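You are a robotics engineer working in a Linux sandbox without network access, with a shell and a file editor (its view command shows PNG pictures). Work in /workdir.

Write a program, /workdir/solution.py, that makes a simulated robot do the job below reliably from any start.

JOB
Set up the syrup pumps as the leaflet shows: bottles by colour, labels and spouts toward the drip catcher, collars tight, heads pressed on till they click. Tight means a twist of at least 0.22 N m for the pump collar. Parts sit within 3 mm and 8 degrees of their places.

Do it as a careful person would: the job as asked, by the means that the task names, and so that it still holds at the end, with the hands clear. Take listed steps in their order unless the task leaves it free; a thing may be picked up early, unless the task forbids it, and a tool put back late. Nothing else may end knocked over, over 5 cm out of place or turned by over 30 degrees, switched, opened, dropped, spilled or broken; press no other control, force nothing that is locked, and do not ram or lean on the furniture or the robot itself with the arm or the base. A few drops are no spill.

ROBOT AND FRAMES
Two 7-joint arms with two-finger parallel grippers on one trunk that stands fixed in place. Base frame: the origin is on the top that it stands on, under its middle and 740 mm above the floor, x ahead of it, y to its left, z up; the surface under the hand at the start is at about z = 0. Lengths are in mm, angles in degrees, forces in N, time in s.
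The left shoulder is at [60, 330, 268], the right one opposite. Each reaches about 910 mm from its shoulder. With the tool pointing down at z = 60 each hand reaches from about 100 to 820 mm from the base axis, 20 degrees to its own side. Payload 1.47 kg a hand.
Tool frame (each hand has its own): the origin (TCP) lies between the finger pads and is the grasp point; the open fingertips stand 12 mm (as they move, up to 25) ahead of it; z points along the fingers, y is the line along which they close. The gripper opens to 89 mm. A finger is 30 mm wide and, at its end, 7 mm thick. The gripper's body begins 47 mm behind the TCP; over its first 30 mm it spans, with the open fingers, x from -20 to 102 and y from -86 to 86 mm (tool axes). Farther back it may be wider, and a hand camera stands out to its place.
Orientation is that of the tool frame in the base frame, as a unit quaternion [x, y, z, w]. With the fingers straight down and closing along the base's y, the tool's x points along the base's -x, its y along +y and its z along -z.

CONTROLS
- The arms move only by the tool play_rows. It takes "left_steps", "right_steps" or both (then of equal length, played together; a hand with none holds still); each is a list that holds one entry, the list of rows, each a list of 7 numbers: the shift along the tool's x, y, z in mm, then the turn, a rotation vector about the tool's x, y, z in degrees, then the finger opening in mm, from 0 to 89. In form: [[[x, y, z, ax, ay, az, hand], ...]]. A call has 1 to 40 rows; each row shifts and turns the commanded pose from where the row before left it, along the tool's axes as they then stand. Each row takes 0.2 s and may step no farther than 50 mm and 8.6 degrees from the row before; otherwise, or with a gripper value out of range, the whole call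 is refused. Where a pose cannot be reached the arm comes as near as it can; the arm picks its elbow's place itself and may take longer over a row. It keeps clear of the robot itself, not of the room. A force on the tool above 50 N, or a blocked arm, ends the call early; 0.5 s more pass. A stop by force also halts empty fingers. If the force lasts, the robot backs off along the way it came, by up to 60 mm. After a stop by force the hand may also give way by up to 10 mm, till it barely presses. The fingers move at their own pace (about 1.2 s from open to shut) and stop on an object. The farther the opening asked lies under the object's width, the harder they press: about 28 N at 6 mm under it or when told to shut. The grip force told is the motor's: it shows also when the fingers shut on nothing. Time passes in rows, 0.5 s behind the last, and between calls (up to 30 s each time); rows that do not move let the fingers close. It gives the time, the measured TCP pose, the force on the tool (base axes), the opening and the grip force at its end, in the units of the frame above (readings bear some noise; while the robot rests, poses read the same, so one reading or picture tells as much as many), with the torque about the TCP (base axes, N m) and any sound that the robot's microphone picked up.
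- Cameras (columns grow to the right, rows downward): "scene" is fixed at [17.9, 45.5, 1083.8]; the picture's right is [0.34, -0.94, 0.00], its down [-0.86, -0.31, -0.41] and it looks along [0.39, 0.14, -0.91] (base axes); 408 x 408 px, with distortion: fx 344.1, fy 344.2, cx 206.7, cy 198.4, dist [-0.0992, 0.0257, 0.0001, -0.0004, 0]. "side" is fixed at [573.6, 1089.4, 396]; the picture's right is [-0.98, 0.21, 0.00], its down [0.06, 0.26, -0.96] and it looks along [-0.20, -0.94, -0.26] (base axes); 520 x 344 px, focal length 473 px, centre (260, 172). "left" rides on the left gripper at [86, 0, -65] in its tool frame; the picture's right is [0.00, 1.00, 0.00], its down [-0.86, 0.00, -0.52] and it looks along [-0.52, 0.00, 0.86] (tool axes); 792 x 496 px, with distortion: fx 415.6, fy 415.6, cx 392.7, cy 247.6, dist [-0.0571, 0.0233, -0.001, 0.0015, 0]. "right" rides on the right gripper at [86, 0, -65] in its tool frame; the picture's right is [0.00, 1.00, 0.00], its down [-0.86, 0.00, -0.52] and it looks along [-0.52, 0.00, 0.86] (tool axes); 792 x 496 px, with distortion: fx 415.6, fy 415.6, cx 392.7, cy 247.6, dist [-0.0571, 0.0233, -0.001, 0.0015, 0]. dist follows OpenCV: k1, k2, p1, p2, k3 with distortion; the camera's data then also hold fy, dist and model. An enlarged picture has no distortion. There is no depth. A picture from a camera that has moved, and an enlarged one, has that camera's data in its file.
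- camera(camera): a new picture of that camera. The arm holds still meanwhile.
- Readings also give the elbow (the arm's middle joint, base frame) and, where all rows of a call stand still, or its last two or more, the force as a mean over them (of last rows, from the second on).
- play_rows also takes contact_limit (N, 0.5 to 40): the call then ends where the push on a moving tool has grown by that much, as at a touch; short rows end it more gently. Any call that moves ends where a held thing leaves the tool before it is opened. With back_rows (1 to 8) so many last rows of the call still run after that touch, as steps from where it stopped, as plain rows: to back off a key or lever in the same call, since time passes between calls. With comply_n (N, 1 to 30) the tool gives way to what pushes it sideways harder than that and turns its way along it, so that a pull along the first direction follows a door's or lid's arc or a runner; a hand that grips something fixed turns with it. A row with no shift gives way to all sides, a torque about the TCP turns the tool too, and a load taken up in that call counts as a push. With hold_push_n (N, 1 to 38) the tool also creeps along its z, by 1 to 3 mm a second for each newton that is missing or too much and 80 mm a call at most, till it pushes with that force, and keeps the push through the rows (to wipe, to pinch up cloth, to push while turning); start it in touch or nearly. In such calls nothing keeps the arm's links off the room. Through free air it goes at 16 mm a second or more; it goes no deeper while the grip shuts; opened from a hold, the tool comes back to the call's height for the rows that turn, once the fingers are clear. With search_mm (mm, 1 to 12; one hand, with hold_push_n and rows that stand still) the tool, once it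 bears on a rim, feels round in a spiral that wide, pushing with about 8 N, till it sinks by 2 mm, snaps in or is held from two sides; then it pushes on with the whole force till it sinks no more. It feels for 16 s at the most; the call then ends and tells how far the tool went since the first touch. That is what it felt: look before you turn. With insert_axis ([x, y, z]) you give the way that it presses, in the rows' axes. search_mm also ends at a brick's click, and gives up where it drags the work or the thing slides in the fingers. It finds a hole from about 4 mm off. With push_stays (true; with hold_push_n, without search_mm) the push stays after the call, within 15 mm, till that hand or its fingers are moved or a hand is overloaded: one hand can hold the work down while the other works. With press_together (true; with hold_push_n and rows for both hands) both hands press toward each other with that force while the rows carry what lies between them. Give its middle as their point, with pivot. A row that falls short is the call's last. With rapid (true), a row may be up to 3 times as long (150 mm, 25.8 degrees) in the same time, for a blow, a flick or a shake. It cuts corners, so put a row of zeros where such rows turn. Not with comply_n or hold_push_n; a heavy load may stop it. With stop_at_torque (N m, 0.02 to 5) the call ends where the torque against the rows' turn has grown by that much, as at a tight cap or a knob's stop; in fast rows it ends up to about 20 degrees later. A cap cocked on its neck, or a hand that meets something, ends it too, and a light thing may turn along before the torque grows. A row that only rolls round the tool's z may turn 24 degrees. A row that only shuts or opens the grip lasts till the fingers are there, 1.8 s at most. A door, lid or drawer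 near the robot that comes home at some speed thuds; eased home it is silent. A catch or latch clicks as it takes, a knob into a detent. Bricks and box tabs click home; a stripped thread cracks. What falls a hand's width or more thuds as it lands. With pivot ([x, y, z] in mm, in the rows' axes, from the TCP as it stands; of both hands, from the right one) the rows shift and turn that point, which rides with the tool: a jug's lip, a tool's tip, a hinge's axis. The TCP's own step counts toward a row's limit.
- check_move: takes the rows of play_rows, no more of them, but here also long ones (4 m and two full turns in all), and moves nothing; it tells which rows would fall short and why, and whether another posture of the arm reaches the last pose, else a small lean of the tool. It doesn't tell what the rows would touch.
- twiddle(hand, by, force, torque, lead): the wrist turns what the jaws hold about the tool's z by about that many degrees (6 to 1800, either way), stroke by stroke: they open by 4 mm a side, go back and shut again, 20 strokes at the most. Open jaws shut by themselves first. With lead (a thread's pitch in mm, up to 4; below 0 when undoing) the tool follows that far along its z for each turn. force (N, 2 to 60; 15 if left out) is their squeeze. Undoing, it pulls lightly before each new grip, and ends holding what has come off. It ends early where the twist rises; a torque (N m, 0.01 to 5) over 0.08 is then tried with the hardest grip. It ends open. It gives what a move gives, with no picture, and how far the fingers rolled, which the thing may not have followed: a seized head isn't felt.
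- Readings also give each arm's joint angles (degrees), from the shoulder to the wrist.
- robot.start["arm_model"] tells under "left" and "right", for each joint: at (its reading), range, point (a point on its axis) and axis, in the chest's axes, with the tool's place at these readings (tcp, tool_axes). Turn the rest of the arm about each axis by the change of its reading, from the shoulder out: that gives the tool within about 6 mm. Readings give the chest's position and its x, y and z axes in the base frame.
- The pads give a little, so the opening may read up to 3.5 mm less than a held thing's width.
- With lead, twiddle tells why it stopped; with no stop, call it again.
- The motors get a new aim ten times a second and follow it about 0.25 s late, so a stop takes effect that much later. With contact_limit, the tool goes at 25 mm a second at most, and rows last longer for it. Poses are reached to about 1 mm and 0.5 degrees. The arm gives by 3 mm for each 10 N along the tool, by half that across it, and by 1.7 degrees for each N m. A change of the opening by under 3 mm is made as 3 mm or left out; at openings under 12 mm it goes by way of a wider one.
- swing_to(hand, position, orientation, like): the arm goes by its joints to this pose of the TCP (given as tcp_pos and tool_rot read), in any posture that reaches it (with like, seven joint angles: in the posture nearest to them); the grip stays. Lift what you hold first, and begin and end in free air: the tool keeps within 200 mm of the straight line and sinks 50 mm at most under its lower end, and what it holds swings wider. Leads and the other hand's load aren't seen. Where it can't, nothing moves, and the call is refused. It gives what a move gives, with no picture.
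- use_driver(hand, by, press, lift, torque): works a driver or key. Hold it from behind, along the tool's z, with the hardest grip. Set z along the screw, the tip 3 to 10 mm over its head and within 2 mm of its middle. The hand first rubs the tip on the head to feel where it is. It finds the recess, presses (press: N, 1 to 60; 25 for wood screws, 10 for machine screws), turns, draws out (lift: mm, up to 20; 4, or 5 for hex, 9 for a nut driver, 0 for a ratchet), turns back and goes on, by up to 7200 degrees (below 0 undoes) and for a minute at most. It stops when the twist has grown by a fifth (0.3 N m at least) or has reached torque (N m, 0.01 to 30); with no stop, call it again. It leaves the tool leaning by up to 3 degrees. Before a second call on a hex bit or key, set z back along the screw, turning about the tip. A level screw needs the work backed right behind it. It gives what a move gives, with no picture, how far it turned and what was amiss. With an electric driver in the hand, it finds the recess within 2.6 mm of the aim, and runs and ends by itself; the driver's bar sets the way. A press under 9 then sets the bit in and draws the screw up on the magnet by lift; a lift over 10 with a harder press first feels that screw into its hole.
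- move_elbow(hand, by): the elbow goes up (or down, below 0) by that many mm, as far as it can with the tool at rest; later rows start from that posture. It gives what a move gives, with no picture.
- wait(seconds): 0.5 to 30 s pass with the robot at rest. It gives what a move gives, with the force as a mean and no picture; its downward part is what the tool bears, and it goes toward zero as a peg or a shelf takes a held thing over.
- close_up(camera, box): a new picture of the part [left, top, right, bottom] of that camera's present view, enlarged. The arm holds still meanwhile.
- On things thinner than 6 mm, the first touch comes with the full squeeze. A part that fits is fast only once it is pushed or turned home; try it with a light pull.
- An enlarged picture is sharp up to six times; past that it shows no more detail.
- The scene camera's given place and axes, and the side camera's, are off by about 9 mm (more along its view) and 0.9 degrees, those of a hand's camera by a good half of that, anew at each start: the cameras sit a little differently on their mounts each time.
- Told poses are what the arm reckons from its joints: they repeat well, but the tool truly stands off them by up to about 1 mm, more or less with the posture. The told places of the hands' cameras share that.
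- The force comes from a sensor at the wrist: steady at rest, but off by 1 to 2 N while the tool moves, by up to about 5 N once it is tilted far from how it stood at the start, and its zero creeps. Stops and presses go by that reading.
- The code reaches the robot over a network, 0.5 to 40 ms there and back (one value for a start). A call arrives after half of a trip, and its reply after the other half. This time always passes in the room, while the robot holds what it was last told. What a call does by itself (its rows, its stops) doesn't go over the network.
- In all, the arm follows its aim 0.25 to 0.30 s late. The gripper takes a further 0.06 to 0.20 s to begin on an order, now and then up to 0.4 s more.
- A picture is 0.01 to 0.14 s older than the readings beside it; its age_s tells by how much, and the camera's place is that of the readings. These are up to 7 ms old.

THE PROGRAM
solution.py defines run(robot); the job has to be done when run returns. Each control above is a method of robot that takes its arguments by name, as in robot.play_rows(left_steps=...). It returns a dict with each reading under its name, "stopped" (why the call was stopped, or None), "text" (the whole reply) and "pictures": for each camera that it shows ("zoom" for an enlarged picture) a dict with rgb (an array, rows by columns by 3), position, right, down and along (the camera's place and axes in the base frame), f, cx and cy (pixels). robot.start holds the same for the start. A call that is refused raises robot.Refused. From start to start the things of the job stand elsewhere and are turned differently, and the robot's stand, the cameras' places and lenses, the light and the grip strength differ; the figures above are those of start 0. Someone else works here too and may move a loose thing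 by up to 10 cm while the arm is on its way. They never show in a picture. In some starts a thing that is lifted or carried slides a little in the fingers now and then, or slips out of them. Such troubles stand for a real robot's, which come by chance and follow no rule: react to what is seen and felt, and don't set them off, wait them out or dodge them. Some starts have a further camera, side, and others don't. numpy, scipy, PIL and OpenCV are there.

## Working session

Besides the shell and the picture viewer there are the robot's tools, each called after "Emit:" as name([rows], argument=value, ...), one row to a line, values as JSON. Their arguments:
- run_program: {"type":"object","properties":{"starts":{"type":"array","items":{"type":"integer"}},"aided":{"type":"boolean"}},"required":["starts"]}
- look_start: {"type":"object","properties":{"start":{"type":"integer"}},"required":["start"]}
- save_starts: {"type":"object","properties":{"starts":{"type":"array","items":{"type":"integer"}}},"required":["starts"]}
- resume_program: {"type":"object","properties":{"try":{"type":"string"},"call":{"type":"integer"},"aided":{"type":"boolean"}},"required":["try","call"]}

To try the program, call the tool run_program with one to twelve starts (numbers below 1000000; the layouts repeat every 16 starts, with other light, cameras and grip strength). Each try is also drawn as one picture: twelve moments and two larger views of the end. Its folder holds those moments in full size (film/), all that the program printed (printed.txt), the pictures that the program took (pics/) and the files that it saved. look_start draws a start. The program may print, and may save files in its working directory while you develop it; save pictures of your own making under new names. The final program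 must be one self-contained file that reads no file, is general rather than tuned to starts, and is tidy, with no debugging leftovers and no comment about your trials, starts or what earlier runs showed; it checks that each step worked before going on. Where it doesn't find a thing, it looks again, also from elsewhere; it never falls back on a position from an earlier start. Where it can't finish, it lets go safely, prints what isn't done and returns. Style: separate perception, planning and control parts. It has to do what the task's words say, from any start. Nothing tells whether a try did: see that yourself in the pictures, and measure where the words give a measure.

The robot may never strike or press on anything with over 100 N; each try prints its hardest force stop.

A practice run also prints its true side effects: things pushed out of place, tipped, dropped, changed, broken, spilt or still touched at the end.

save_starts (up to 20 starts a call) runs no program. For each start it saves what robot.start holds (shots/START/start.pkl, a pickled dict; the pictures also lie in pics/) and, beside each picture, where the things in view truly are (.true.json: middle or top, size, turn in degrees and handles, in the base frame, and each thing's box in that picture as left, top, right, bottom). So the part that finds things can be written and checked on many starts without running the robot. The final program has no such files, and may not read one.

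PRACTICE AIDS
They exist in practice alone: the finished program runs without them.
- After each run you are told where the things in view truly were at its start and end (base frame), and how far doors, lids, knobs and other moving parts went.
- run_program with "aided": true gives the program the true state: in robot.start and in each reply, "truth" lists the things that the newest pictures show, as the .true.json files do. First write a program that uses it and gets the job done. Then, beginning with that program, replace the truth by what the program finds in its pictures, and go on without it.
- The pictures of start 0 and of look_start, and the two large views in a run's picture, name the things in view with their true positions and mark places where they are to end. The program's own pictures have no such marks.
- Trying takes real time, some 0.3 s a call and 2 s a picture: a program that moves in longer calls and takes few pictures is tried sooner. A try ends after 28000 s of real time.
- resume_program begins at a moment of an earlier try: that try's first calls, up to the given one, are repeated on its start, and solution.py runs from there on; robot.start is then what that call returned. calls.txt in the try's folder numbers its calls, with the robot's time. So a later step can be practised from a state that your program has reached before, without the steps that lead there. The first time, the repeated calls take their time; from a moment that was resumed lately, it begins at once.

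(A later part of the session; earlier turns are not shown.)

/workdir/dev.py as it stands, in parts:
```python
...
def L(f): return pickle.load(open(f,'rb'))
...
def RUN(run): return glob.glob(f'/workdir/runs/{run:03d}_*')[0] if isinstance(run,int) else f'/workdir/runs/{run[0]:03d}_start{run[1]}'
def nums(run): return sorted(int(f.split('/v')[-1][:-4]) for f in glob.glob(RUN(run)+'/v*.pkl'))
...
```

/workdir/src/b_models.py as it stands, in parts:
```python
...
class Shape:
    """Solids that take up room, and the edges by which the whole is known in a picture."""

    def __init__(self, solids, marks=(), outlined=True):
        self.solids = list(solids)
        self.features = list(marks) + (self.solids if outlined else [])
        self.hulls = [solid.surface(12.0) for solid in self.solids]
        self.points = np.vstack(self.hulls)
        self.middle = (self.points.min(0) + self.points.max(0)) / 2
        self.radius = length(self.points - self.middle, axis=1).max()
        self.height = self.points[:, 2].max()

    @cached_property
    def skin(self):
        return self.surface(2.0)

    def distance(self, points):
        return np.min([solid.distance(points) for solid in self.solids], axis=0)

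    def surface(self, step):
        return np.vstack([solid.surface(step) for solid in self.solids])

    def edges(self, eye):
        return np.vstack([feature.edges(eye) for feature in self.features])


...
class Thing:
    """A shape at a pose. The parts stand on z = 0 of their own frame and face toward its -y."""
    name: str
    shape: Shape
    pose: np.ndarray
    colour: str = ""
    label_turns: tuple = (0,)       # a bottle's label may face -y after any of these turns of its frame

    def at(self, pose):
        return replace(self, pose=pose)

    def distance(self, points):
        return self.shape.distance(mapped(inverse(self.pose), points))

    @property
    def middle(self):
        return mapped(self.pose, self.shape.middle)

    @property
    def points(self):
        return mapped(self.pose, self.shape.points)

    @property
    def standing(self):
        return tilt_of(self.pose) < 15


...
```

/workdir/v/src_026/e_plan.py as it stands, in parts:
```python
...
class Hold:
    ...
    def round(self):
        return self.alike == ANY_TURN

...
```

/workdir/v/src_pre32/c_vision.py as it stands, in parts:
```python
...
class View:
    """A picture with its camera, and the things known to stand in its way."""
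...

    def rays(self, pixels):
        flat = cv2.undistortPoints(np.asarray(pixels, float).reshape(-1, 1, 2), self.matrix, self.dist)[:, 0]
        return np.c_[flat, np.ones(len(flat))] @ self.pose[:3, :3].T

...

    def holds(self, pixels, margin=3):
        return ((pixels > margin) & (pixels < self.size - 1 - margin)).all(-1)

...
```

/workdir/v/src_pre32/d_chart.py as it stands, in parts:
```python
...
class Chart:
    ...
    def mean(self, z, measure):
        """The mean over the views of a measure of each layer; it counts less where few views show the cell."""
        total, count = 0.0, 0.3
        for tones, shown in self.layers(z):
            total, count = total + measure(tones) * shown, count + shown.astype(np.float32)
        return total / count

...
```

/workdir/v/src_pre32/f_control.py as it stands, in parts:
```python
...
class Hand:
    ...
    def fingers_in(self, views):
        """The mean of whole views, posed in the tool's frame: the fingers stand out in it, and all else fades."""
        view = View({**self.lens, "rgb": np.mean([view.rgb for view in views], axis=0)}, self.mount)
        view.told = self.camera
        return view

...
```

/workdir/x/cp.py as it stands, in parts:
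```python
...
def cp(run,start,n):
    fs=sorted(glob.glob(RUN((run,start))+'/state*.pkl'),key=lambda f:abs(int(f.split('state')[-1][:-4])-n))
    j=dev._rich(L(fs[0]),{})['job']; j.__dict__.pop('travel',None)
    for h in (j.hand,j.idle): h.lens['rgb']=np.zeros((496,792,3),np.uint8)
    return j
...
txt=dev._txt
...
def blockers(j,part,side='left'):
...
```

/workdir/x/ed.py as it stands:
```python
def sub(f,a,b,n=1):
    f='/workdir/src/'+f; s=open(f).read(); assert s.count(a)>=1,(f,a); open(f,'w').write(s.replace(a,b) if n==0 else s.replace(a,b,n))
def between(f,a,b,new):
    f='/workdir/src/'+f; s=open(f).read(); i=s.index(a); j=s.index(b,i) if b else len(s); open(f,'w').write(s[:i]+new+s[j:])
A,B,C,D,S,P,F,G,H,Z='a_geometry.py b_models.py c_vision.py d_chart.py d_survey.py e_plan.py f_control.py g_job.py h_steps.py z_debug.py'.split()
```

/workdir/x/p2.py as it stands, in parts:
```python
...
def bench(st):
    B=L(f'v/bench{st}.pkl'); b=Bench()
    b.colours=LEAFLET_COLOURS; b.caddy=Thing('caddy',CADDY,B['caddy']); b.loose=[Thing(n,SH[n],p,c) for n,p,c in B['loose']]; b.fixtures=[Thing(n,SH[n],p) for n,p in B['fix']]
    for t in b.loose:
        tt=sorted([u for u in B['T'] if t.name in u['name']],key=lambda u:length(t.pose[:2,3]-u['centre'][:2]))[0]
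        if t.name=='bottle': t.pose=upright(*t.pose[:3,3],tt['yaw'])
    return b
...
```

```bash
cd /workdir/x; python3 - <<'EOF'
from ed import *
sub(C,'''    @cached_property
    def tones(self):
        """The picture on a scale on which its grain is about the same in dark and light."""
        return 16 * np.sqrt(self.rgb.astype(np.float32) + 6)
''','''    @property
    def tones(self):
        """The picture on a scale on which its grain is about the same in dark and light."""
        return cv2.LUT(self.rgb, 16 * np.sqrt(np.arange(256, dtype=np.float32) + 6))
''')
between(C,'    def rays(self','    def holds','')
sub(F,'''"rgb": np.mean([view.rgb for view in views], axis=0)}''','''"rgb": mean.round().astype(np.uint8)}''')
sub(F,'''        view = View({**self.lens, "rgb": mean''','''        mean = sum(view.rgb.astype(np.float32) for view in views) / len(views)
        view = View({**self.lens, "rgb": mean''')
EOF
grep -n "rays\|on_level" ../src/*.py; OMP_NUM_THREADS=1 python3 m1.py; cd ..; for s in 48 50 52 53 54 55 56 58 59 60 62 63; do echo "== $s"; grep -E "layout|DROPPED|SETBACK|examined|searched| slid" runs/032_start$s/log.txt | cut -c1-190; done
```

```text
import now 120 peak 121
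loaded now 166 peak 179
station now 174 peak 260
fixtures now 180 peak 260
novel now 207 peak 262
head now 223 peak 262
caddy now 223 peak 262
leaflet now 223 peak 262
collar now 177 peak 262
recognise now 216 peak 262
== 48
  v80 layout 0 ((0 0.04) (5 0.18) (7 0.55) (11 0.06) (14 0.36))
  v91 DROPPED catcher 0 [ 354.38 -117.57   72.19]
  v91 SETBACK injected drop
  v157 examined [ 356.24 -119.6     0.  ] True 3 ((catcher [[ 357.27 -120.37    0.  ] yaw -105.87 tilt 0.0 share 0.89 n 660]))
  v169 slid catcher [[264.34 224.15  37.83] yaw -28.93 tilt 0.2 share 0.98 n 174] [ 0.17 -0.01  3.3  -0.02  0.09 -0.04]
  v186 no slide bottle [[548.19 494.63  40.03] yaw -101.58 tilt 0.5 share 0.85 n 104] [-0.28 -0.03  0.24 -0.31 -0.25  0.1 ]
  v189 no slide bottle [[296.99 286.47  46.1 ] yaw -28.99 tilt 0.1 share 0.73 n 104] [ 0.86 -0.11 -0.48 -0.01  0.13 -0.07]
  v206 no slide bottle [[449.97 522.35  40.52] yaw 21.06 tilt 0.5 share 0.84 n 104] [-0.09 -0.    0.08 -0.11 -0.29 -0.17]
  v208 SETBACK the left arm was stopped (stopped in row 19 (left hand): the held thing left the tool)
  v266 examined [542.02 213.6    0.  ] True 3 ((bottle [[538.7  240.68  -0.  ] yaw 152.31 tilt 0.0 share 0.80 n 529]))
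  v281 no slide bottle [[221.13 326.77  46.22] yaw -28.69 tilt 0.1 share 0.83 n 109] [ 0.72 -0.13 -0.34  0.17 -0.03 -0.13]
  v284 searched [-0.33 -0.25  6.84  0.57  0.17 -0.96] [-0.2  0.3 -0.1] time_s: 530.1
  v287 slid bottle [[219.77 325.79  38.95] yaw -28.19 tilt 2.0 share 0.77 n 127] [-1.21  0.17  6.75 -0.22  1.79 -0.03]
  v290 searched [-2.26 -0.1  -0.48  0.24  1.1  -0.48] [-0.5  0.2  0.2] time_s: 539.5
  v313 no slide bottle [[373.25 243.99  46.73] yaw -28.99 tilt 0.1 share 0.82 n 104] [ 1.04  0.01 -0.66 -0.13  0.06 -0.05]
  v316 searched [ 1.09 -2.09 -0.31 -0.22 -0.31 -0.26] [1.3 2.1 8.2] time_s: 599.4
  v335 no slide body [[297.97 286.48 151.72] yaw 1.20 tilt 0.3 share 0.76 n 152] [ 0.37 -0.07  0.04  0.12  0.12  0.  ]
  v352 DROPPED body 3 [506.27 353.47 286.15]
  v352 SETBACK injected drop
  v414 examined [495.95 430.79   0.  ] True 3 ((body [[505.87 337.41   3.04] yaw 91.93 tilt 84.6 share 0.88 n 663]))
== 50
  v80 layout 2 ((4 0.69) (9 0.44) (11 0.21) (15 0.32))
  v129 no slide bottle [[288.72 499.02  40.51] yaw -95.82 tilt 0.6 share 0.92 n 96] [-1.47 -0.   -0.45 -0.06 -0.66  0.02]
  v132 no slide bottle [[249.41 223.6   45.93] yaw -123.30 tilt 0.2 share 0.91 n 99] [-0.1  -0.03  0.17 -0.03 -0.05  0.02]
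  v135 searched [ 0.5  -0.81  0.21 -0.39 -0.1  -0.09] [0.6 0.  0.5] time_s: 236.7
  v151 no slide bottle [[381.13 425.77  40.74] yaw -164.01 tilt 0.6 share 0.84 n 96] [-1.27  0.   -0.31  0.06 -0.61  0.04]
  v154 no slide bottle [[295.74 295.98  45.72] yaw -123.28 tilt 0.3 share 0.85 n 98] [ 0.32 -0.02 -0.19  0.03  0.1   0.02]
  v157 searched [ 0.27 -1.14  0.34 -0.07 -0.33 -0.49] [-0.1  0.1  0.6] time_s: 269.6
  v173 no slide bottle [[393.62 134.41  40.85] yaw -130.47 tilt 0.6 share 0.87 n 100] [-0.1  -0.04 -0.12  0.08 -0.54  0.15]
  v176 no slide bottle [[200.97 151.69  45.49] yaw -123.24 tilt 0.1 share 0.89 n 100] [ 0.26 -0.   -0.19  0.04  0.01  0.1 ]
  v195 DROPPED body 13 [337.74 201.83 215.58]
  v195 SETBACK injected drop
  v257 examined [396.04 183.67   0.  ] True 3 ((body [[308.56 210.32   3.04] yaw -14.82 tilt 84.6 share 0.77 n 676]))
  v266 no slide body [[308.61 209.13  43.61] yaw -14.65 tilt 84.8 share 0.74 n 65] [-1.54  0.82  0.4   0.09 -0.13  0.15]
  v266 no slide body [[309.82 210.97  25.81] yaw -14.79 tilt 81.6 share 0.36 n 78] [ 1.82  3.84  8.94  0.03  3.17 -0.  ]
  v266 no slide body [[306.87 206.08  29.12] yaw -15.47 tilt 86.4 share 0.38 n 100] [ 5.3   7.09 16.77 -0.2  -2.06 -0.28]
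  v271 slid body [[149.92 236.43 158.19] yaw 41.78 tilt 0.6 share 0.78 n 63] [-4.58 -0.06  4.66  0.06 -0.39  0.11]
  v293 no slide body [[294.87 294.35 152.31] yaw 26.92 tilt 0.3 share 0.88 n 147] [ 0.02 -0.02  0.04 -0.03  0.03 -0.  ]
  v311 no slide body [[201.67 150.71 152.45] yaw -17.96 tilt 0.2 share 0.90 n 149] [ 0.46  0.07 -0.32 -0.1  -0.27 -0.  ]
  v326 no slide collar [[346.73  66.83  40.22] yaw 0.03 tilt 0.1 share 0.82 n 144] [-0.93  0.06 -0.45 -0.06 -0.01  0.  ]
  v329 no slide collar [[248.05 222.01 197.88] yaw 12.01 tilt 0.1 share 0.84 n 144] [ 0.18  0.   -0.09 -0.05  0.05  0.  ]
  v351 no slide collar [[  59.5  -111.97   40.09] yaw -0.04 tilt 0.2 share 0.84 n 146] [-1.37  0.08 -0.22  0.1   0.03 -0.  ]
  v354 no slide collar [[296.45 295.95 197.64] yaw 86.95 tilt 0.3 share 0.86 n 146] [ 0.13 -0.06 -0.05 -0.02  0.12  0.  ]
  v357 searched [-1.28  1.38  0.86  0.97  0.17 -0.29] [-0.2  0.   1.2] time_s: 752.3
== 52
  v82 layout 4 ((8 0.01) (10 0.06) (15 0.76))
  v114 no slide bottle [[750.29 532.88  38.59] yaw -53.35 tilt 0.1 share 0.91 n 139] [ 0.36  0.02  0.49  0.04  0.02 -0.3 ]
  v117 no slide bottle [[365.96 264.52  45.93] yaw -4.53 tilt 0.0 share 0.87 n 139] [ 0.2  -0.04  0.26 -0.05  0.32 -0.19]
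  v120 searched [ 0.53 -1.03 -0.38 -0.53  0.16 -1.17] [0.9 2.  5.6] time_s: 209.7
  v139 no slide bottle [[280.1  273.07  45.97] yaw -4.77 tilt 0.4 share 0.80 n 133] [-0.16 -0.01  0.49 -0.22  0.31 -0.06]
  v156 no slide bottle [[425.29 456.08  39.55] yaw 114.57 tilt 0.2 share 0.90 n 112] [-0.02  0.04  0.61 -0.07 -0.2  -0.03]
  v159 no slide bottle [[451.51 259.22  44.31] yaw -4.77 tilt 0.8 share 0.86 n 112] [-0.06  0.03  0.65  0.02  0.8   0.01]
  v215 no slide body [[451.82 259.92 150.95] yaw 40.52 tilt 0.0 share 0.90 n 119] [-0.21 -0.05  0.67  0.07  0.02  0.01]
  v229 no slide collar [[220.84  95.32  40.12] yaw 0.01 tilt 0.1 share 0.83 n 145] [ 0.39  0.09 -0.34 -0.07  0.08  0.  ]
  v232 no slide collar [[366.06 266.94 196.94] yaw 40.18 tilt 0.6 share 0.83 n 145] [ 0.06 -0.01  0.06 -0.06  0.32 -0.  ]
  v254 no slide collar [[141.76 -60.48  39.32] yaw 0.01 tilt 0.0 share 0.75 n 146] [ 0.33  0.08 -0.19 -0.02  0.06 -0.  ]
  v256 DROPPED collar 0 [143.08 -61.13  67.29]
  v256 SETBACK injected drop
  v314 examined [220.43  -4.1    0.  ] True 3 ((collar [[204.68 -30.65  18.5 ] yaw -60.78 tilt 90.0 share 0.26 n 477]) (head [[229.84   1.88   0.  ] yaw -61.40 tilt 0.0 share 0.83 n 432]))
  v314 examined [220.43  -4.1    0.  ] False 3 ((collar [[199.85  -1.74  44.22] yaw 102.90 tilt 90.0 share 0.14 n 456]))
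  v323 examined [149.44 -59.9    0.  ] True 3 ((collar [[142.45 -61.94   0.  ] yaw 160.12 tilt 0.0 share 0.93 n 437]))
  v332 no slide collar [[142.22 -61.87  39.85] yaw 160.19 tilt 0.1 share 0.85 n 144] [ 0.32  0.07 -0.15 -0.05  0.11  0.  ]
  v335 no slide collar [[280.62 273.45 195.83] yaw -154.71 tilt 1.6 share 0.82 n 145] [-0.13 -0.09  0.46 -0.14 -1.5  -0.  ]
== 53
  v87 layout 5 ((5 0.19) (9 0.14) (11 0.38))
  v120 no slide bottle [[560.43 532.33  40.31] yaw 64.70 tilt 0.2 share 0.73 n 85] [ 0.09  0.35 -0.13 -0.02 -0.11  0.14]
  v123 no slide bottle [[413.69 180.32  45.74] yaw -138.01 tilt 0.5 share 0.84 n 85] [-0.03 -0.03 -0.02  0.2  -0.26  0.07]
  v143 no slide bottle [[593.17 451.26  39.99] yaw 49.25 tilt 0.5 share 0.88 n 86] [-0.73  0.14 -0.43  0.3  -0.52  0.15]
  v146 no slide bottle [[479.27 236.7   46.46] yaw -138.67 tilt 0.0 share 0.85 n 86] [ 0.59  0.19 -0.44 -0.04 -0.01  0.05]
  v149 searched [-1.23 -0.57  0.17 -0.38 -0.23  0.31] [-0.5  0.1  0.7] time_s: 256.5
  v168 no slide bottle [[349.97 123.95  45.66] yaw -138.61 tilt 0.4 share 0.87 n 86] [ 0.56  0.05 -0.31  0.08  0.11  0.14]
  v185 no slide body [[638.54 266.56 145.88] yaw 53.31 tilt 0.1 share 0.89 n 168] [-0.4   0.08 -0.73  0.39 -0.05 -0.  ]
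  v188 no slide body [[414.45 179.8  151.38] yaw 41.92 tilt 0.4 share 0.82 n 157] [ 0.27 -0.02 -0.21 -0.07 -0.16  0.  ]
  v205 DROPPED body 2 [624.25 289.39 314.15]
  v205 SETBACK injected drop
  v267 examined [616.42 383.61   0.  ] True 3 ((body [[552.54 318.05   3.04] yaw 41.31 tilt 84.6 share 0.83 n 639]))
  v276 no slide body [[548.23 314.8   43.68] yaw 40.27 tilt 86.3 share 0.62 n 64] [-3.66 -1.59  4.89 -0.05 -1.86 -0.16]
  v276 no slide body [[551.89 319.05  33.91] yaw 40.86 tilt 85.0 share 0.30 n 116] [ 1.82 -7.56  7.59  0.04 -0.34  0.04]
  v276 no slide body [[550.28 318.52  25.62] yaw 40.23 tilt 85.1 share 0.39 n 158] [  1.2  -13.08  14.32  -0.04  -0.38  -0.06]
  v281 no slide body [[530.84 345.75 159.65] yaw -33.37 tilt 1.9 share 0.75 n 75] [-3.1   0.13  4.1   0.05 -1.82  0.24]
  v297 no slide body [[715.04 370.22 144.62] yaw 53.22 tilt 0.2 share 0.81 n 143] [-0.99 -0.05  0.55  0.51  0.18  0.1 ]
  v300 no slide body [[350.13 122.74 149.53] yaw 11.77 tilt 0.8 share 0.69 n 160] [-2.55  0.28  1.93 -0.05  0.83 -0.02]
  v314 no slide collar [[179.43 138.06  39.96] yaw 0.01 tilt 0.0 share 0.83 n 146] [-1.7   0.02 -0.05  0.24 -0.03  0.  ]
  v317 no slide collar [[414.2  180.55 196.3 ] yaw 41.74 tilt 0.1 share 0.85 n 146] [-0.17 -0.04  0.19  0.07  0.03  0.  ]
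  v339 no slide collar [[ 22.92 100.38  40.52] yaw -0.06 tilt 0.3 share 0.81 n 145] [-0.03  0.08  0.08  0.21  0.44  0.  ]
  v342 no slide collar [[478.16 236.93 196.78] yaw 86.85 tilt 0.1 share 0.80 n 145] [-0.25 -0.09  0.35  0.07  0.11 -0.  ]
  v362 SETBACK the fingers met something beside the collar
== 54
  v93 layout 6 ((4 0.32) (12 0.85) (15 0.87))
  v102 slid catcher [[ 348.13 -101.87   41.16] yaw 56.92 tilt 0.3 share 0.50 n 131] [-2.67  0.05 -0.74  0.08 -0.16  0.17]
  v102 no slide catcher [[ 346.59 -103.5    36.54] yaw 57.17 tilt 2.3 share 0.34 n 134] [ 0.17  0.41  3.92 -0.08 -2.39 -0.08]
  v102 no slide catcher [[ 348.66 -101.2    20.91] yaw 57.12 tilt 7.0 share 0.19 n 153] [-1.53 -0.04 19.68  0.03 -7.16 -0.02]
  v105 no slide catcher [[352.69 249.7   39.42] yaw 130.62 tilt 0.2 share 0.51 n 132] [ 0.11  0.04 -0.09  0.05  0.06 -0.01]
  v105 no slide catcher [[348.19 254.88  27.68] yaw 130.52 tilt 5.8 share 0.27 n 142] [-5.16  0.07 12.01 -0.02 -5.94  0.1 ]
  v105 no slide catcher [[352.81 249.67  15.51] yaw 130.51 tilt 4.4 share 0.20 n 195] [-1.16  0.03 23.64  0.04  4.28  0.09]
  v120 SETBACK the catcher is not on its seat
  v182 examined [286.07 327.7    0.  ] True 3 ((catcher [[297.52 316.34  13.34] yaw 131.12 tilt 2.4 share 0.86 n 660]))
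  v220 no slide bottle [[818.71 469.08  39.4 ] yaw -3.62 tilt 0.6 share 0.90 n 154] [0.07 0.19 0.46 0.84 0.08 0.21]
  v243 no slide bottle [[ 297.61 -200.89   39.48] yaw 90.39 tilt 0.5 share 0.87 n 77] [-0.85  0.16 -0.34  0.23 -0.65  0.09]
  v249 searched [-1.23 -0.17  0.68  0.24 -1.6  -0.55] [ 0.  -0.6  0.1] time_s: 448.0
  v268 no slide bottle [[611.65 553.96  40.14] yaw 167.83 tilt 0.5 share 0.90 n 81] [-0.14  0.17 -0.24  0.2  -0.57  0.1 ]
  v271 no slide bottle [[351.88 361.38  44.25] yaw -49.64 tilt 0.2 share 0.80 n 89] [ 0.31 -0.04  2.43  0.22  0.27  0.07]
  v274 searched [-1.47  1.67  2.73  0.13  0.04 -0.48] [ 0.3 -0.2 -0.5] time_s: 493.9
  v293 no slide bottle [[461.22 230.89  45.46] yaw -49.47 tilt 0.5 share 0.86 n 81] [ 0.    0.1  -0.14 -0.19 -0.27 -0.08]
  v296 searched [-0.26  0.94  0.38 -0.63  0.23 -0.11] [-0.3  0.3  0.7] time_s: 534.1
  v314 DROPPED body 5 [581.45 284.01 211.08]
  v314 SETBACK injected drop
  v372 examined [543.89 316.64   0.  ] True 3 ((body [[549.53 217.98   3.04] yaw 89.88 tilt 84.6 share 0.87 n 687]))
  v389 no slide body [[397.5  204.26 163.86] yaw 55.85 tilt 0.5 share 0.80 n 204] [-0.46  0.15  0.56 -0.11  0.18  0.06]
  v408 no slide body [[353.07 360.54 153.15] yaw 115.39 tilt 0.2 share 0.90 n 133] [ 0.5   0.11 -0.38 -0.1  -0.03 -0.02]
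== 55
  v82 layout 7 ((1 0.88) (5 0.81) (8 0.29) (12 1.00) (15 0.60))
  v114 no slide bottle [[505.6  529.9   40.33] yaw 109.06 tilt 0.4 share 0.86 n 95] [ 1.   -0.03 -0.52 -0.05 -0.52  0.01]
  v116 DROPPED bottle 17 [485.02 312.67 158.59]
  v116 SETBACK injected drop
  v178 examined [582.37 399.16   0.  ] True 3 ((bottle [[680.48 431.27  24.6 ] yaw 70.29 tilt 90.0 share 0.35 n 443]) (spring [[533.8  395.99  10.3 ] yaw -103.24 tilt 90.0 share 0.37 n 207])
  v187 examined [449.44 258.32  24.  ] False 3 ((bottle [[425.62 202.24  36.62] yaw 61.90 tilt 90.0 share 0.23 n 340]))
  v196 examined [408.15 184.02  24.  ] False 3 ((bottle [[378.01 127.24  34.73] yaw 20.05 tilt 90.0 share 0.21 n 286]))
  v205 examined [366.86 109.72  24.  ] False 3 ((bottle [[419.15  78.56  57.33] yaw 174.33 tilt 90.0 share 0.28 n 372]))
  v214 examined [421.03 274.11   0.  ] False 3 ((bottle [[341.44 193.29  24.6 ] yaw -145.07 tilt 90.0 share 0.48 n 271]))
  v223 examined [379.74 199.81   0.  ] False 3 ((bottle [[322.9  165.11  53.59] yaw -144.94 tilt 107.7 share 0.45 n 275]))
  v232 examined [338.45 125.51   0.  ] False 3 ((bottle [[300.98 133.42  47.15] yaw -137.43 tilt 99.8 share 0.52 n 328]))
  v241 examined [285.38 113.9    0.  ] False 3 ((bottle [[366.92  61.72  57.65] yaw 61.04 tilt 90.1 share 0.19 n 418]))
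== 56
  v84 layout 8 ((6 0.55) (13 0.95))
  v93 slid catcher [[ 324.11 -113.65   41.04] yaw 44.86 tilt 0.4 share 1.00 n 103] [ 0.93 -0.17 -1.71  0.12  0.35  0.08]
  v113 no slide bottle [[713.76 505.7   41.37] yaw 66.75 tilt 0.1 share 0.82 n 100] [ 2.31  0.12 -1.05  0.06 -0.14  0.06]
  v133 no slide bottle [[587.68 446.    41.11] yaw -33.84 tilt 0.4 share 0.89 n 96] [ 0.45 -0.01 -0.91  0.   -0.44  0.01]
  v153 no slide bottle [[467.44 440.06  40.96] yaw 146.15 tilt 0.3 share 0.89 n 98] [ 0.62  0.07 -0.97 -0.05 -0.25  0.09]
  v176 no slide body [[383.8  357.02 152.63] yaw 48.72 tilt 0.5 share 0.88 n 153] [ 0.69 -0.   -0.57  0.06 -0.35 -0.  ]
  v211 DROPPED body 10 [543.23 293.57 195.17]
  v211 SETBACK injected drop
  v269 examined [558.93 252.92   0.  ] True 3 ((body [[534.96 335.72   3.04] yaw -68.54 tilt 84.6 share 0.81 n 659]))
  v278 no slide body [[542.02 338.53  26.8 ] yaw -69.59 tilt 81.5 share 0.48 n 129] [1.83 1.69 7.95 0.06 4.01 0.19]
  v283 no slide body [[553.33 299.65 158.3 ] yaw -161.20 tilt 1.7 share 0.76 n 119] [-3.98  0.3   4.83  0.02 -1.91  0.15]
  v298 SETBACK the fingers did not close on the collar
  v360 examined [276.16 128.43   0.  ] True 3 ((collar [[270.04 133.62   0.  ] yaw 160.11 tilt 0.0 share 0.96 n 435]))
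  v369 no slide collar [[269.57 133.06  40.66] yaw 160.15 tilt 0.3 share 0.87 n 146] [ 1.46  0.08 -0.53 -0.05  0.28  0.  ]
  v372 no slide collar [[384.52 356.89 196.96] yaw -146.23 tilt 1.4 share 0.92 n 146] [ 0.24 -0.08  0.08 -0.06 -1.34 -0.  ]
  v394 no slide collar [[ 84.36 135.27  39.88] yaw 0.05 tilt 0.3 share 0.88 n 147] [ 1.15  0.09 -0.63 -0.01  0.31  0.  ]
  v397 no slide collar [[337.71 428.33 196.41] yaw 108.85 tilt 0.3 share 0.89 n 147] [ 0.49  0.02 -0.33 -0.01  0.28  0.  ]
== 58
  v80 layout 10 ((5 0.62) (8 0.57) (12 0.81) (14 0.30))
  v109 no slide bottle [[522.85 380.05  39.75] yaw -144.89 tilt 0.4 share 0.86 n 99] [ 0.6   0.02 -0.27  0.01 -0.45 -0.1 ]
  v112 no slide bottle [[393.59 159.1   46.73] yaw -33.24 tilt 0.4 share 0.86 n 99] [ 0.01  0.05 -0.01 -0.18  0.12 -0.  ]
  v128 SETBACK the left arm was stopped (stopped in row 4 (left hand): the held thing left the tool)
  v186 examined [524.12 452.46   0.  ] True 3 ((bottle [[509.41 490.15   0.  ] yaw 34.51 tilt 0.0 share 0.29 n 494]))
  v201 no slide bottle [[509.44 487.44  40.1 ] yaw 127.96 tilt 0.4 share 0.90 n 96] [ 0.23 -0.03 -0.02 -0.1  -0.41  0.03]
  v224 no slide bottle [[463.92 112.08  46.13] yaw -33.83 tilt 0.3 share 0.82 n 99] [ 0.12  0.11  0.02 -0.14  0.05 -0.04]
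  v258 SETBACK the left arm was stopped (stopped in row 9 (left hand): the held thing left the tool)
  v318 DROPPED body 9 [438.18 199.02 275.32]
  v318 SETBACK injected drop
  v376 examined [628.59 361.02   0.  ] True 3 ((body [[559.93 317.31   3.04] yaw 26.05 tilt 84.6 share 0.83 n 632]))
  v388 no slide body [[563.67 312.84  28.87] yaw 27.53 tilt 80.8 share 0.36 n 123] [ 0.42 -1.75  3.9  -0.02  4.62 -0.08]
  v390 SETBACK the left arm was stopped (stopped in row 13 (left hand): the held thing left the tool)
  v452 examined [392.49 327.16   0.  ] True 3 ((body [[368.46 234.57   3.04] yaw 76.31 tilt 84.6 share 0.84 n 690]))
== 59
  v82 layout 11 ((6 0.64) (7 1.00) (15 0.63))
  v91 slid catcher [[ 333.21 -199.68   40.73] yaw 85.49 tilt 0.0 share 0.99 n 164] [ 0.28 -0.01 -1.41 -0.02 -0.09 -0.13]
  v111 no slide bottle [[720.85 590.    39.72] yaw -38.35 tilt 0.2 share 0.89 n 132] [-0.73  0.03 -0.38 -0.17 -0.2   0.02]
  v117 searched [ 0.5   0.38 -0.21 -0.54 -0.35  0.1 ] [-4.4 -9.1 10.2] time_s: 206.2
  v136 no slide bottle [[269.14 261.34  45.67] yaw 14.30 tilt 0.4 share 0.85 n 113] [ 0.31 -0.15 -0.33  0.14 -0.25  0.01]
  v153 no slide bottle [[424.   466.53  39.98] yaw 24.37 tilt 0.4 share 0.86 n 112] [-0.97  0.05  0.1  -0.1   0.38  0.02]
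  v156 no slide bottle [[436.15 303.97  46.13] yaw 14.21 tilt 0.1 share 0.82 n 113] [ 0.29 -0.09 -0.16 -0.06 -0.01 -0.04]
  v191 no slide body [[703.42 373.14 146.05] yaw 40.89 tilt 0.3 share 0.88 n 121] [-0.46  0.09 -1.07 -0.12 -0.17 -0.03]
  v194 no slide body [[268.54 263.27 152.88] yaw 133.83 tilt 0.2 share 0.84 n 121] [ 0.53 -0.12 -1.22  0.01  0.25  0.01]
  v210 DROPPED body 12 [533.31 325.28 194.53]
  v210 SETBACK injected drop
  v272 examined [525.03 332.89   0.  ] True 3 ((body [[614.77 361.8    3.04] yaw -162.12 tilt 75.8 share 0.73 n 683]))
  v280 SETBACK the fingers did not close on the body
== 60
  v81 layout 12 ((4 0.79) (8 0.14) (13 0.75))
  v117 no slide bottle [[431.33 205.57  44.37] yaw -33.12 tilt 0.3 share 0.85 n 89] [-0.    0.07  0.16 -0.19  0.19 -0.08]
  v120 searched [ 0.5   0.13  0.03  0.65 -0.78  1.76] [1.9 0.7 7.6] time_s: 210.8
  v139 no slide bottle [[357.56 251.06  46.38] yaw -33.18 tilt 0.3 share 0.85 n 92] [ 0.22 -0.07 -0.12  0.16  0.1  -0.08]
  v142 searched [ 1.01 -0.66  0.49  0.87 -0.19 -0.74] [0.  0.4 0.6] time_s: 251.0
  v161 no slide bottle [[503.42 159.07  45.45] yaw -33.01 tilt 0.3 share 0.88 n 82] [ 0.09  0.04  0.16 -0.14  0.14 -0.01]
  v164 searched [-0.48 -1.75 -0.08 -0.44  0.77 -0.19] [0.1 0.  0. ] time_s: 291.0
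  v182 DROPPED body 14 [481.5  224.68 289.07]
  v182 SETBACK injected drop
  v240 examined [540.   338.19   0.  ] True 3 ((body [[531.88 238.24   3.04] yaw 81.12 tilt 84.6 share 0.85 n 554]))
  v252 slid body [[532.72 236.86  42.29] yaw 79.57 tilt 85.0 share 0.88 n 202] [-0.81 -0.08  2.26 -0.16  0.15  0.1 ]
  v257 no slide body [[381.16 128.28 164.58] yaw 27.02 tilt 0.3 share 0.84 n 202] [ 0.36 -0.01 -0.29 -0.02 -0.21  0.01]
  v312 no slide collar [[201.37 196.09  38.85] yaw 0.03 tilt 0.1 share 0.86 n 145] [-1.22  0.01 -0.17 -0.11 -0.12  0.02]
  v315 no slide collar [[431.13 206.79 196.67] yaw 27.14 tilt 0.1 share 0.85 n 145] [ 0.01 -0.04  0.09 -0.06  0.01  0.01]
  v318 searched [-1.03 -0.81  0.35  0.04  0.53  0.09] [-0.4  0.   0.6] time_s: 587.1
  v341 DROPPED collar 2 [125.88 106.53  67.05]
  v341 SETBACK injected drop
== 62
  v81 layout 14 ((2 0.05) (8 0.83) (15 0.69))
  v117 no slide bottle [[400.17 152.5   45.71] yaw 148.72 tilt 0.3 share 0.77 n 102] [ 0.29 -0.15  0.03  0.09  0.17  0.12]
  v120 searched [-0.37 -0.46  0.79 -0.52  1.76 -0.14] [0.9 0.2 0.4] time_s: 202.4
  v138 DROPPED bottle 0 [572.64 425.31 128.72]
  v138 SETBACK injected drop
  v200 examined [586.01 377.99   0.  ] True 3 ((bottle [[566.75 394.87  -0.  ] yaw 60.70 tilt 0.0 share 0.81 n 551]))
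  v235 searched [-0.3  -0.58 -0.17 -0.26 -0.07  0.3 ] [0.2 0.5 0.2] time_s: 399.1
  v305 no slide collar [[187.55  83.17  39.71] yaw 0.07 tilt 0.1 share 0.90 n 145] [-0.45  0.05 -0.12  0.02  0.08 -0.  ]
  v308 no slide collar [[400.03 152.06 198.2 ] yaw 43.95 tilt 0.4 share 0.78 n 145] [ 0.15 -0.05 -0.04  0.07 -0.04  0.  ]
  v329 SETBACK the fingers did not close on the collar
  v385 examined [  35.   -171.53    0.  ] True 2 ((collar [[  18.76 -175.98   -0.  ] yaw 40.32 tilt 0.0 share 0.93 n 291]))
  v397 no slide collar [[ 68.68 159.63  39.3 ] yaw 0.07 tilt 0.1 share 0.89 n 146] [-0.5   0.03 -0.11 -0.04  0.1   0.01]
  v399 DROPPED collar 16 [287.12  56.52  82.81]
  v399 SETBACK injected drop
== 63
  v81 layout 15 ((0 0.22) (5 0.85) (9 0.08) (12 0.88) (14 0.32))
  v95 DROPPED catcher 3 [394.96 -92.7  102.49]
  v95 SETBACK injected drop
  v154 examined [410.45 -52.71   0.  ] True 3 ((catcher [[411.52 -47.83  18.47] yaw -112.35 tilt 10.2 share 0.86 n 660]))
  v183 no slide bottle [[608.82 511.57  40.48] yaw -99.90 tilt 0.6 share 0.85 n 100] [-0.01  0.04 -0.14 -0.01 -0.45  0.  ]
  v186 no slide bottle [[428.72 154.12  45.31] yaw 125.10 tilt 0.4 share 0.81 n 103] [-0.14 -0.09  0.46  0.22  0.35 -0.05]
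  v206 no slide bottle [[477.8   85.38  45.74] yaw 125.13 tilt 0.6 share 0.86 n 103] [-0.27 -0.12  0.49  0.26  0.37 -0.08]
  v223 no slide bottle [[386.97 444.52  40.71] yaw 80.40 tilt 0.4 share 0.82 n 100] [ 0.32  0.04 -0.27 -0.03 -0.36  0.09]
  v226 no slide bottle [[379.15 223.16  46.  ] yaw 124.46 tilt 0.1 share 0.82 n 100] [ 0.33 -0.02 -0.29 -0.02 -0.04  0.07]
  v263 DROPPED body 17 [536.99 124.44 253.09]
  v263 SETBACK injected drop
  v321 examined [580.29  90.63   0.  ] True 3 ((body [[655.55 122.16   3.04] yaw -149.36 tilt 84.6 share 0.88 n 681]))
  v336 no slide body [[478.17  85.41 152.76] yaw 35.06 tilt 0.1 share 0.89 n 136] [ 0.22 -0.05 -0.14  0.11  0.02  0.02]
  v342 SETBACK no body is to be seen within reach
  v400 examined [580.63  90.42   0.  ] True 3 ((body [[655.49 122.36   3.04] yaw -149.34 tilt 84.6 share 0.87 n 681]))
```

```bash
cd /workdir; f(){ awk -v a=$2 -v b=$3 '{n=$1; gsub(/[#v]/,"",n); if(n+0>=a && n+0<=b) print}' runs/032_start$1/log.txt | sed -e 's/ T\[[^]]*\]//' | cut -c1-${4:-230}; }; echo 53; f 53 354 362; echo 59; f 59 272 281 260; echo 55; f 55 165 178 420; echo 54; f 54 99 121 200 | grep -v "no slide"; grep -h -B3 searched runs/032_start{50,54}/log.txt | grep lowered | cut -c1-100
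```

```text
53
 #354 848s l 0r  at [478.4 239.6 158.9] F[-0.4 -0.3  0.8] op 55.3/0.1 J[7, -3, 5, 133, 0, 50, 40] {'stopped': 'the twist at the wrist rose to the torque asked for', 'fingers rolled': 2.0, 'strokes': 2}
 #355 850s l 7r  at [478.1 240.5 218.9] F[-0.5 -0.1  0.5] op 55.3/0.1 J[7, -8, 5, 127, 1, 60, 39] 
  v356 sight collar [[478.06 237.84 124.89] yaw 86.25 tilt 0.0 share 0.80 n 122] [ 0.11 -0.24 -4.61  0.    0.    0.  ]
  v356 fastened (((479.00 239.00 135.00) 86.00 0 (125.00 145.00)))
  v356 step ((put in (collar 2)))
  v357 plan <collar [155. 250.   0.] 0> left t105 l24 [ 2. -7. 28.] 2 23.35
 #359 857s l 22r  at [163.5 213.8  96.9] F[-0.4  0.1 -0.4] op 52.0/0.0 J[43, -34, 17, 168, 1, 67, -21] 
  v360 sight collar [[154.22 249.88  -0.  ] yaw 0.02 tilt 0.0 share 0.97 n 144] [-0.31  0.27 -0.   -0.   -0.    0.  ]
  v360 holes ([[154.22 249.88  -0.  ] yaw 0.02 tilt 0.0 share 0.81 n 36] [[154.22 249.88  19.6 ] yaw 0.02 tilt 180.0 share 0.00 n 0])
 #361 858s l 2r  at [162.2 221.7  78.8] F[-0.5  0.1 -0.6] op 52.0/0.0 J[42, -33, 17, 171, 1, 63, -21] 
 #362 862s l 14r {'contact_limit': 6} at [156.9 241.6  31.3] F[-0.5  0.1 -0.7] op 52.0/0.0 J[40, -25, 18, 177, 0, 50, -19] {'stopped': 'row 14: touch'}
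  v362 SETBACK the fingers met something beside the collar
59
  v272 examined [525.03 332.89   0.  ] True 3 ((body [[614.77 361.8    3.04] yaw -162.12 tilt 75.8 share 0.73 n 683]))
  v272 stock (<head [ 239. -108.    0.] 140> <head [  25. -133.    0.] 70> <head [320.  -8.   0.] -142> <collar [168. 148.   0.] 0> <collar [101.  63.   0.] 0> <collar [208.  29.   0.] 0> <spring [445.  53.   0.] -0> <spring [407.   3.   0.] -0> <spring [525. 
  v272 step ((put in (body 2)))
  v273 plan <body [615. 362.   3.] -162 tilt 76 ax -165> left t179 l75 [-17.   0.  63.] pick s1 r14 rel s10 r61 [ 431. -150.    3.] None 41.84
 #275 498s l 37r  at [559.4 345.9 109.7] F[ 0.2 -0.7  0.3] op 20.4/0.0 J[7, 14, -9, 120, 3, 45, -168] 
  v276 sight body [[614.21 361.26   3.04] yaw -162.08 tilt 75.8 share 0.81 n 187] [ 0.17  0.36  0.67 -0.04  0.    0.01]
 #277 500s l 2r  at [558.2 346.   90.2] F[ 0.2 -0.4  0.3] op 20.4/0.0 J[7, 16, -9, 122, 3, 42, -169] 
 #278 503s l 14r {'contact_limit': 6} at [559.9 346.4  35.2] F[ 0.3 -0.6  0.2] op 20.4/0.0 J[5, 23, -7, 122, 5, 34, -170] 
 #279 504s l 1r  at [560.  346.3  35.3] F[ 0.4 -0.6  0.2] op 11.2/28.0 J[5, 23, -7, 122, 5, 34, -170] 
 #280 506s l 1r  at [560.  346.3  35.2] F[ 0.2 -0.6  0.1] op 20.1/0.0 J[5, 23, -7, 122, 5, 34, -170] 
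  v280 SETBACK the fingers did not close on the body
 #281 509s l 16r  at [559.5 345.8 260.8] F[ 0.2 -0.4 -0.1] op 20.1/0.1 J[5, 4, -7, 107, 0, 68, -167] 
55
 #165 246s l 8r  at [348.3 413.2 350.4] F[ 0.  -0.3 -0.7] op 88.8/0.0 J[-2, -36, -20, 128, 7, 86, -93] 
 #168 249s l 8r  at [260.8 552.1 350.5] F[ 0.1  0.2 -1. ] op 88.8/0.0 J[-20, -40, -29, 129, 0, 86, -85] 
  v169 station [[379.74 199.81   0.  ] yaw -119.06 tilt 0.0 share 0.77 n 1958]
  v169 gone <bottlered [571. 399.   0.] 52> [[569.91 401.92   0.  ] yaw 52.21 tilt 0.0 share 0.17 n 624]
  v169 bodies (0.80 0.77 0.76)
  v169 novelties (([582.37 399.16   0.  ] 0.67) ([285.38 113.9    0.  ] 0.14))
 #171 274s l 24r  at [584.7 328.5 208.5] F[ 0.2 -0.3  0.2] op 88.8/0.2 J[11, 12, -11, 106, 3, 63, -89] 
 #174 278s l 14r  at [651.9 408.1 209.6] F[ 0.  -0.2 -0.2] op 88.8/0.2 J[11, 28, -23, 85, 11, 70, -7] 
 #177 281s l 14r  at [567.2 466.8 208.9] F[ 0.2 -0.1 -0.1] op 88.8/0.0 J[25, 15, -44, 106, 12, 63, 79] 
  v178 examined [582.37 399.16   0.  ] True 3 ((bottle [[680.48 431.27  24.6 ] yaw 70.29 tilt 90.0 share 0.35 n 443]) (spring [[533.8  395.99  10.3 ] yaw -103.24 tilt 90.0 share 0.37 n 207]))
  v178 bottle 15 ()
  v178 spring 3 ([[550.74 297.22   0.  ] yaw -0.00 tilt 0.0 share 0.81 n 276])
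54
 #99 154s l 14r {'contact_limit': 6} at [ 346.9 -103.9   32.7] F[-0.4 -0.1  0.2] op 66.1/0.1 J[27, 31, 31, 116, -24, 40, -50] 
 #100 155s l 1r  at [ 346.7 -103.7   32.5] F[-0.5 -0.1  0.3] op 50.2/23.7 J[27, 30, 31, 116, -24, 39, -50] 
 #101 156s l 4r  at [ 347.3 -103.8   73.2] F[-0.1 -0.3 -1.6] op 50.2/24.2 J[24, 26, 34, 116, -20, 44, -52] 
  v102 in hand catcher [[ 347.31 -103.36   40.52] yaw 57.04 tilt 0.3 share 0.27 n 131] [-0.97 -0.09 -0.1   0.01 -0.21  0.05] (((397.00 -27.00 49.00) -123.00 0 (41.00 58.00)))
  v102 slid catcher [[ 348.13 -101.87   41.16] yaw 56.92 tilt 0.3 share 0.50 n 131] [-2.67  0.05 -0.74  0.08 -0.16  0.17]
 #104 162s l 22r  at [355.  249.3  71.3] F[ 0.1 -0.6 -1.1] op 50.2/24.0 J[-1, -15, 18, 162, 8, 32, -40] 
  v105 in hand catcher [[352.62 249.76  39.35] yaw 130.62 tilt 0.2 share 0.52 n 132] [ 0.03  0.04 -0.02  0.02  0.02 -0.01] (((295.00 319.00 47.00) -49.00 0 (38.00 56.00)))
  v105 sight station [[381.71 276.15  -0.  ] yaw -49.57 tilt 0.0 share 1.00 n 69] [-0.43 -0.53 -0.   -0.   -0.   -0.03]
  v105 sight caddy [[381.71 276.15  -0.  ] yaw -49.57 tilt 0.0 share 1.00 n 69] [-0. -0. -0. -0. -0. -0.]
 #106 164s l 3r  at [351.8 248.2  57.3] F[-0.1 -0.2 -1.7] op 50.2/23.6 J[-5, -15, 26, 166, -4, 24, -25] 
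 #107 166s l 6r  at [351.8 248.3  47.5] F[-0.4 -0.3 -1.3] op 50.2/24.0 J[-7, -12, 27, 166, -6, 22, -23] 
 #108 167s l 4r  at [352.5 245.6  48.4] F[1.3 1.9 0.8] op 50.2/24.1 J[-6, -12, 28, 165, -6, 22, -23] 
 #109 169s l 5r  at [353.4 245.4  48.2] F[2.1 1.7 4.3] op 50.2/24.4 J[-6, -12, 27, 166, -6, 22, -24] 
 #110 170s l 3r  at [353.3 245.4  48.1] F[2.5 3.7 8.9] op 50.2/24.1 J[-6, -12, 27, 166, -6, 21, -24] 
 #111 172s l 1r  at [353.4 245.5  48.2] F[ 0.4 -0.4  0.1] op 54.3/0.0 J[-6, -12, 27, 166, -5, 21, -24] 
 #112 174s l 7r  at [343.3 240.5 102.3] F[-0.1 -0.4 -0.1] op 54.3/0.1 J[2, -26, 22, 165, 4, 36, -30] 
  v113 sight catcher [[351.06 251.45  14.35] yaw 130.11 tilt 0.0 share 0.52 n 194] [ 1.08  1.85  6.35 -0.   -0.   -0.32]
  v113 placed catcher (((297.00 318.00 21.00) -49.00 3 (8.00 35.00)))
  v113 step ((put in (catcher 1)))
 #115 177s l 8r  at [395.7 197.4  99.5] F[-0.1 -0.1  0.2] op 12.2/0.1 J[-5, -9, 27, 149, 7, 39, 1] 
 #116 178s l 1r  at [395.7 197.4  99.5] F[ 0.  -0.2  0.3] op 0.0/22.5 J[-5, -9, 27, 149, 7, 39, 1] 
 #117 182s l 19r {'contact_limit': 3} at [396.  197.5  44.6] F[ 0.  -0.4  0.1] op 0.0/23.1 J[-6, 1, 27, 151, -1, 27, 7] 
 #118 186s l 14r {'hold_push_n': 4, 'insert_axis': [7.4156279607954e-17, 6.0835472132874886e-18, 0.9999999999999999]} at [398.3 197.9  32.4] F[-1.9 -0.8  3.9] op 0.0/22.7 J[-6, 4, 26, 151, -4, 25, 9] 
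 #119 188s l 9r  at [397.8 198.2  91.5] F[-0.4 -0.5  0.1] op 88.9/0.1 J[-5, -7, 26, 150, 6, 37, 2] 
  v120 sight catcher [[353.96 252.32  13.33] yaw 131.45 tilt 0.0 share 0.27 n 195] [ 0.31  0.04  5.33 -0.   -0.    1.34]
  v120 placed catcher (((297.00 318.00 21.00) -49.00 3 (8.00 35.00)))
  v120 SETBACK the catcher is not on its seat
 #121 192s l 13r  at [397.2 197.8 259.6] F[-0.1 -0.2  0.3] op 88.9/0.0 J[-3, -24, 21, 133, 9, 69, -2] 
  v134 lowered [-0.11 -0.31 21.9  -0.23  0.18 -0.09] [0.1 0.5 0.2]
  v156 lowered [-0.07  0.05 21.93 -0.11 -0.17 -0.18] [ 0.1 -0.5  0.5]
  v356 lowered [-0.38 -0.73  6.92 -0.17 -0.08 -0.18] [0.  0.7 0.7]
  v248 lowered [-0.56 -0.4  22.41  0.05  0.2   0.06] [ 0.1 -0.3 -0.5]
  v273 lowered [-0.43 -0.15 25.43 -0.17  0.15  0.13] [-0.7  0.3 -0.1]
  v295 lowered [-0.17  1.08 21.97  0.09  0.31 -0.01] [1.5 1.3 0.9]
```

```bash
cd /workdir/x; cat > q13.py <<'EOF'
from cp import *
def truth(run,st,lo,hi,key):
    T={}
    for k in nums((run,st)):
        if lo<=k<=hi:
            for t in L(f'{RUN((run,st))}/v{k:03d}.pkl')['truth'] or []:
                if key in t['name']: T.setdefault((t['name'],tuple(np.round(t['centre'])),t['tilt']),(k,t['yaw']))
    for k,v in T.items(): print(st,key,k[0],np.array(k[1]),'tilt',k[2],'first v,yaw',v)
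if __name__=='__main__':
    truth(32,55,116,200,'bottle'); truth(32,59,250,330,'body'); truth(32,53,350,400,'collar'); truth(32,54,95,182,'catcher'); truth(32,58,128,200,'bottle')
    j=cp(32,63,338); 
    for p in j.bench.loose:
        if p.name=='body':
            print(txt(p),txt(j.bench.fixtures))
            for side in ('left','right'): print('   ',side,blockers(j,p,side))
EOF
OMP_NUM_THREADS=1 python3 q13.py; grep -c "not possible" ../runs/032_start63/log.txt; grep -E "not possible|cannot" ../runs/032_start63/log.txt | cut -c1-200 | tail -5
```

```text
55 bottle syrup bottle [652. 429.  25.] tilt 90 first v,yaw (120, -177.0)
55 bottle syrup bottle [514. 385.  25.] tilt 90 first v,yaw (120, -14.0)
55 bottle syrup bottle [458. 430.  64.] tilt 0 first v,yaw (120, 51.0)
59 body pump body [537. 341.  23.] tilt 76 first v,yaw (251, -54.0)
59 body pump body [269. 262. 109.] tilt 0 first v,yaw (251, -57.0)
59 body pump body [353. 284. 109.] tilt 0 first v,yaw (251, -149.0)
59 body pump body [536. 341.  23.] tilt 76 first v,yaw (284, -54.0)
53 collar pump collar [155. 251.  10.] tilt 0 first v,yaw (350, 133.0)
53 collar pump collar [415. 183. 135.] tilt 0 first v,yaw (350, 6.0)
53 collar pump collar [478. 239. 147.] tilt 7 first v,yaw (350, -14.0)
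53 collar pump collar [479. 239. 135.] tilt 0 first v,yaw (356, 86.0)
53 collar pump collar [201. 277.  10.] tilt 0 first v,yaw (366, 132.0)
54 catcher drip catcher [ 346. -102.    9.] tilt 0 first v,yaw (97, -123.0)
54 catcher drip catcher [397. -27.  49.] tilt 0 first v,yaw (102, -123.0)
54 catcher drip catcher [295. 319.  47.] tilt 0 first v,yaw (105, -49.0)
54 catcher drip catcher [297. 318.  21.] tilt 3 first v,yaw (113, -49.0)
58 bottle syrup bottle [511. 486.  64.] tilt 0 first v,yaw (132, 128.0)
58 bottle syrup bottle [394. 160.  74.] tilt 0 first v,yaw (132, -33.0)
58 bottle syrup bottle [432. 414.  64.] tilt 0 first v,yaw (132, -131.0)
<body [656. 122.   3.] -149 tilt 85 ax -149> (<leaflet [565.  22.   0.] -137> <wall [565.  22.   0.] -137> <jar [1057.  358.    0.] -0> <rack [701. 350.  -0.] 70>)
    left {(147, 'self'): 22, (147, ('caddy', 'bottle', 'body')): 94, (147, ('caddy', 'bottle', 'leaflet')): 50, (147, ('caddy', 'leaflet')): 12, (147, ('caddy', 'bottle', 'bottle', 'body', 'body')): 27, (147, ('caddy', 'bottle', 'bottle', 'body')): 3, (147, 'reach'): 20, (147, ('caddy', 'leaflet', 'wall')): 8, (147, ('caddy', 'catcher', 'bottle', 'bottle', 'body', 'body')): 2, (147, ('caddy', 'bottle')): 11, (94, ('caddy', 'bottle', 'body')): 13, (94, 'self'): 45, (94, ('caddy', 'leaflet')): 25, (94, ('caddy',)): 4, (94, ('caddy', 'bottle')): 3, (94, ('leaflet',)): 6, (94, 'reach'): 4, (58, ('caddy', 'leaflet')): 19, (58, 'self'): 22, (58, ('leaflet',)): 15, (58, 'reach'): 8}
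    right {(147, 'reach'): 125, (147, ('caddy', 'bottle', 'body')): 59, (147, ('caddy', 'bottle', 'bottle', 'body', 'body')): 27, (147, ('caddy', 'bottle', 'bottle', 'body')): 3, (147, 'self'): 7, (147, ('caddy', 'catcher', 'bottle', 'bottle', 'body', 'body')): 2, (147, ('caddy', 'bottle')): 11, (147, ('caddy', 'bottle', 'leaflet')): 12, (147, ('caddy', 'leaflet')): 3, (94, 'reach'): 85, (94, ('caddy', 'bottle', 'body')): 6, (94, 'self'): 9, (58, 'reach'): 64}
0
```

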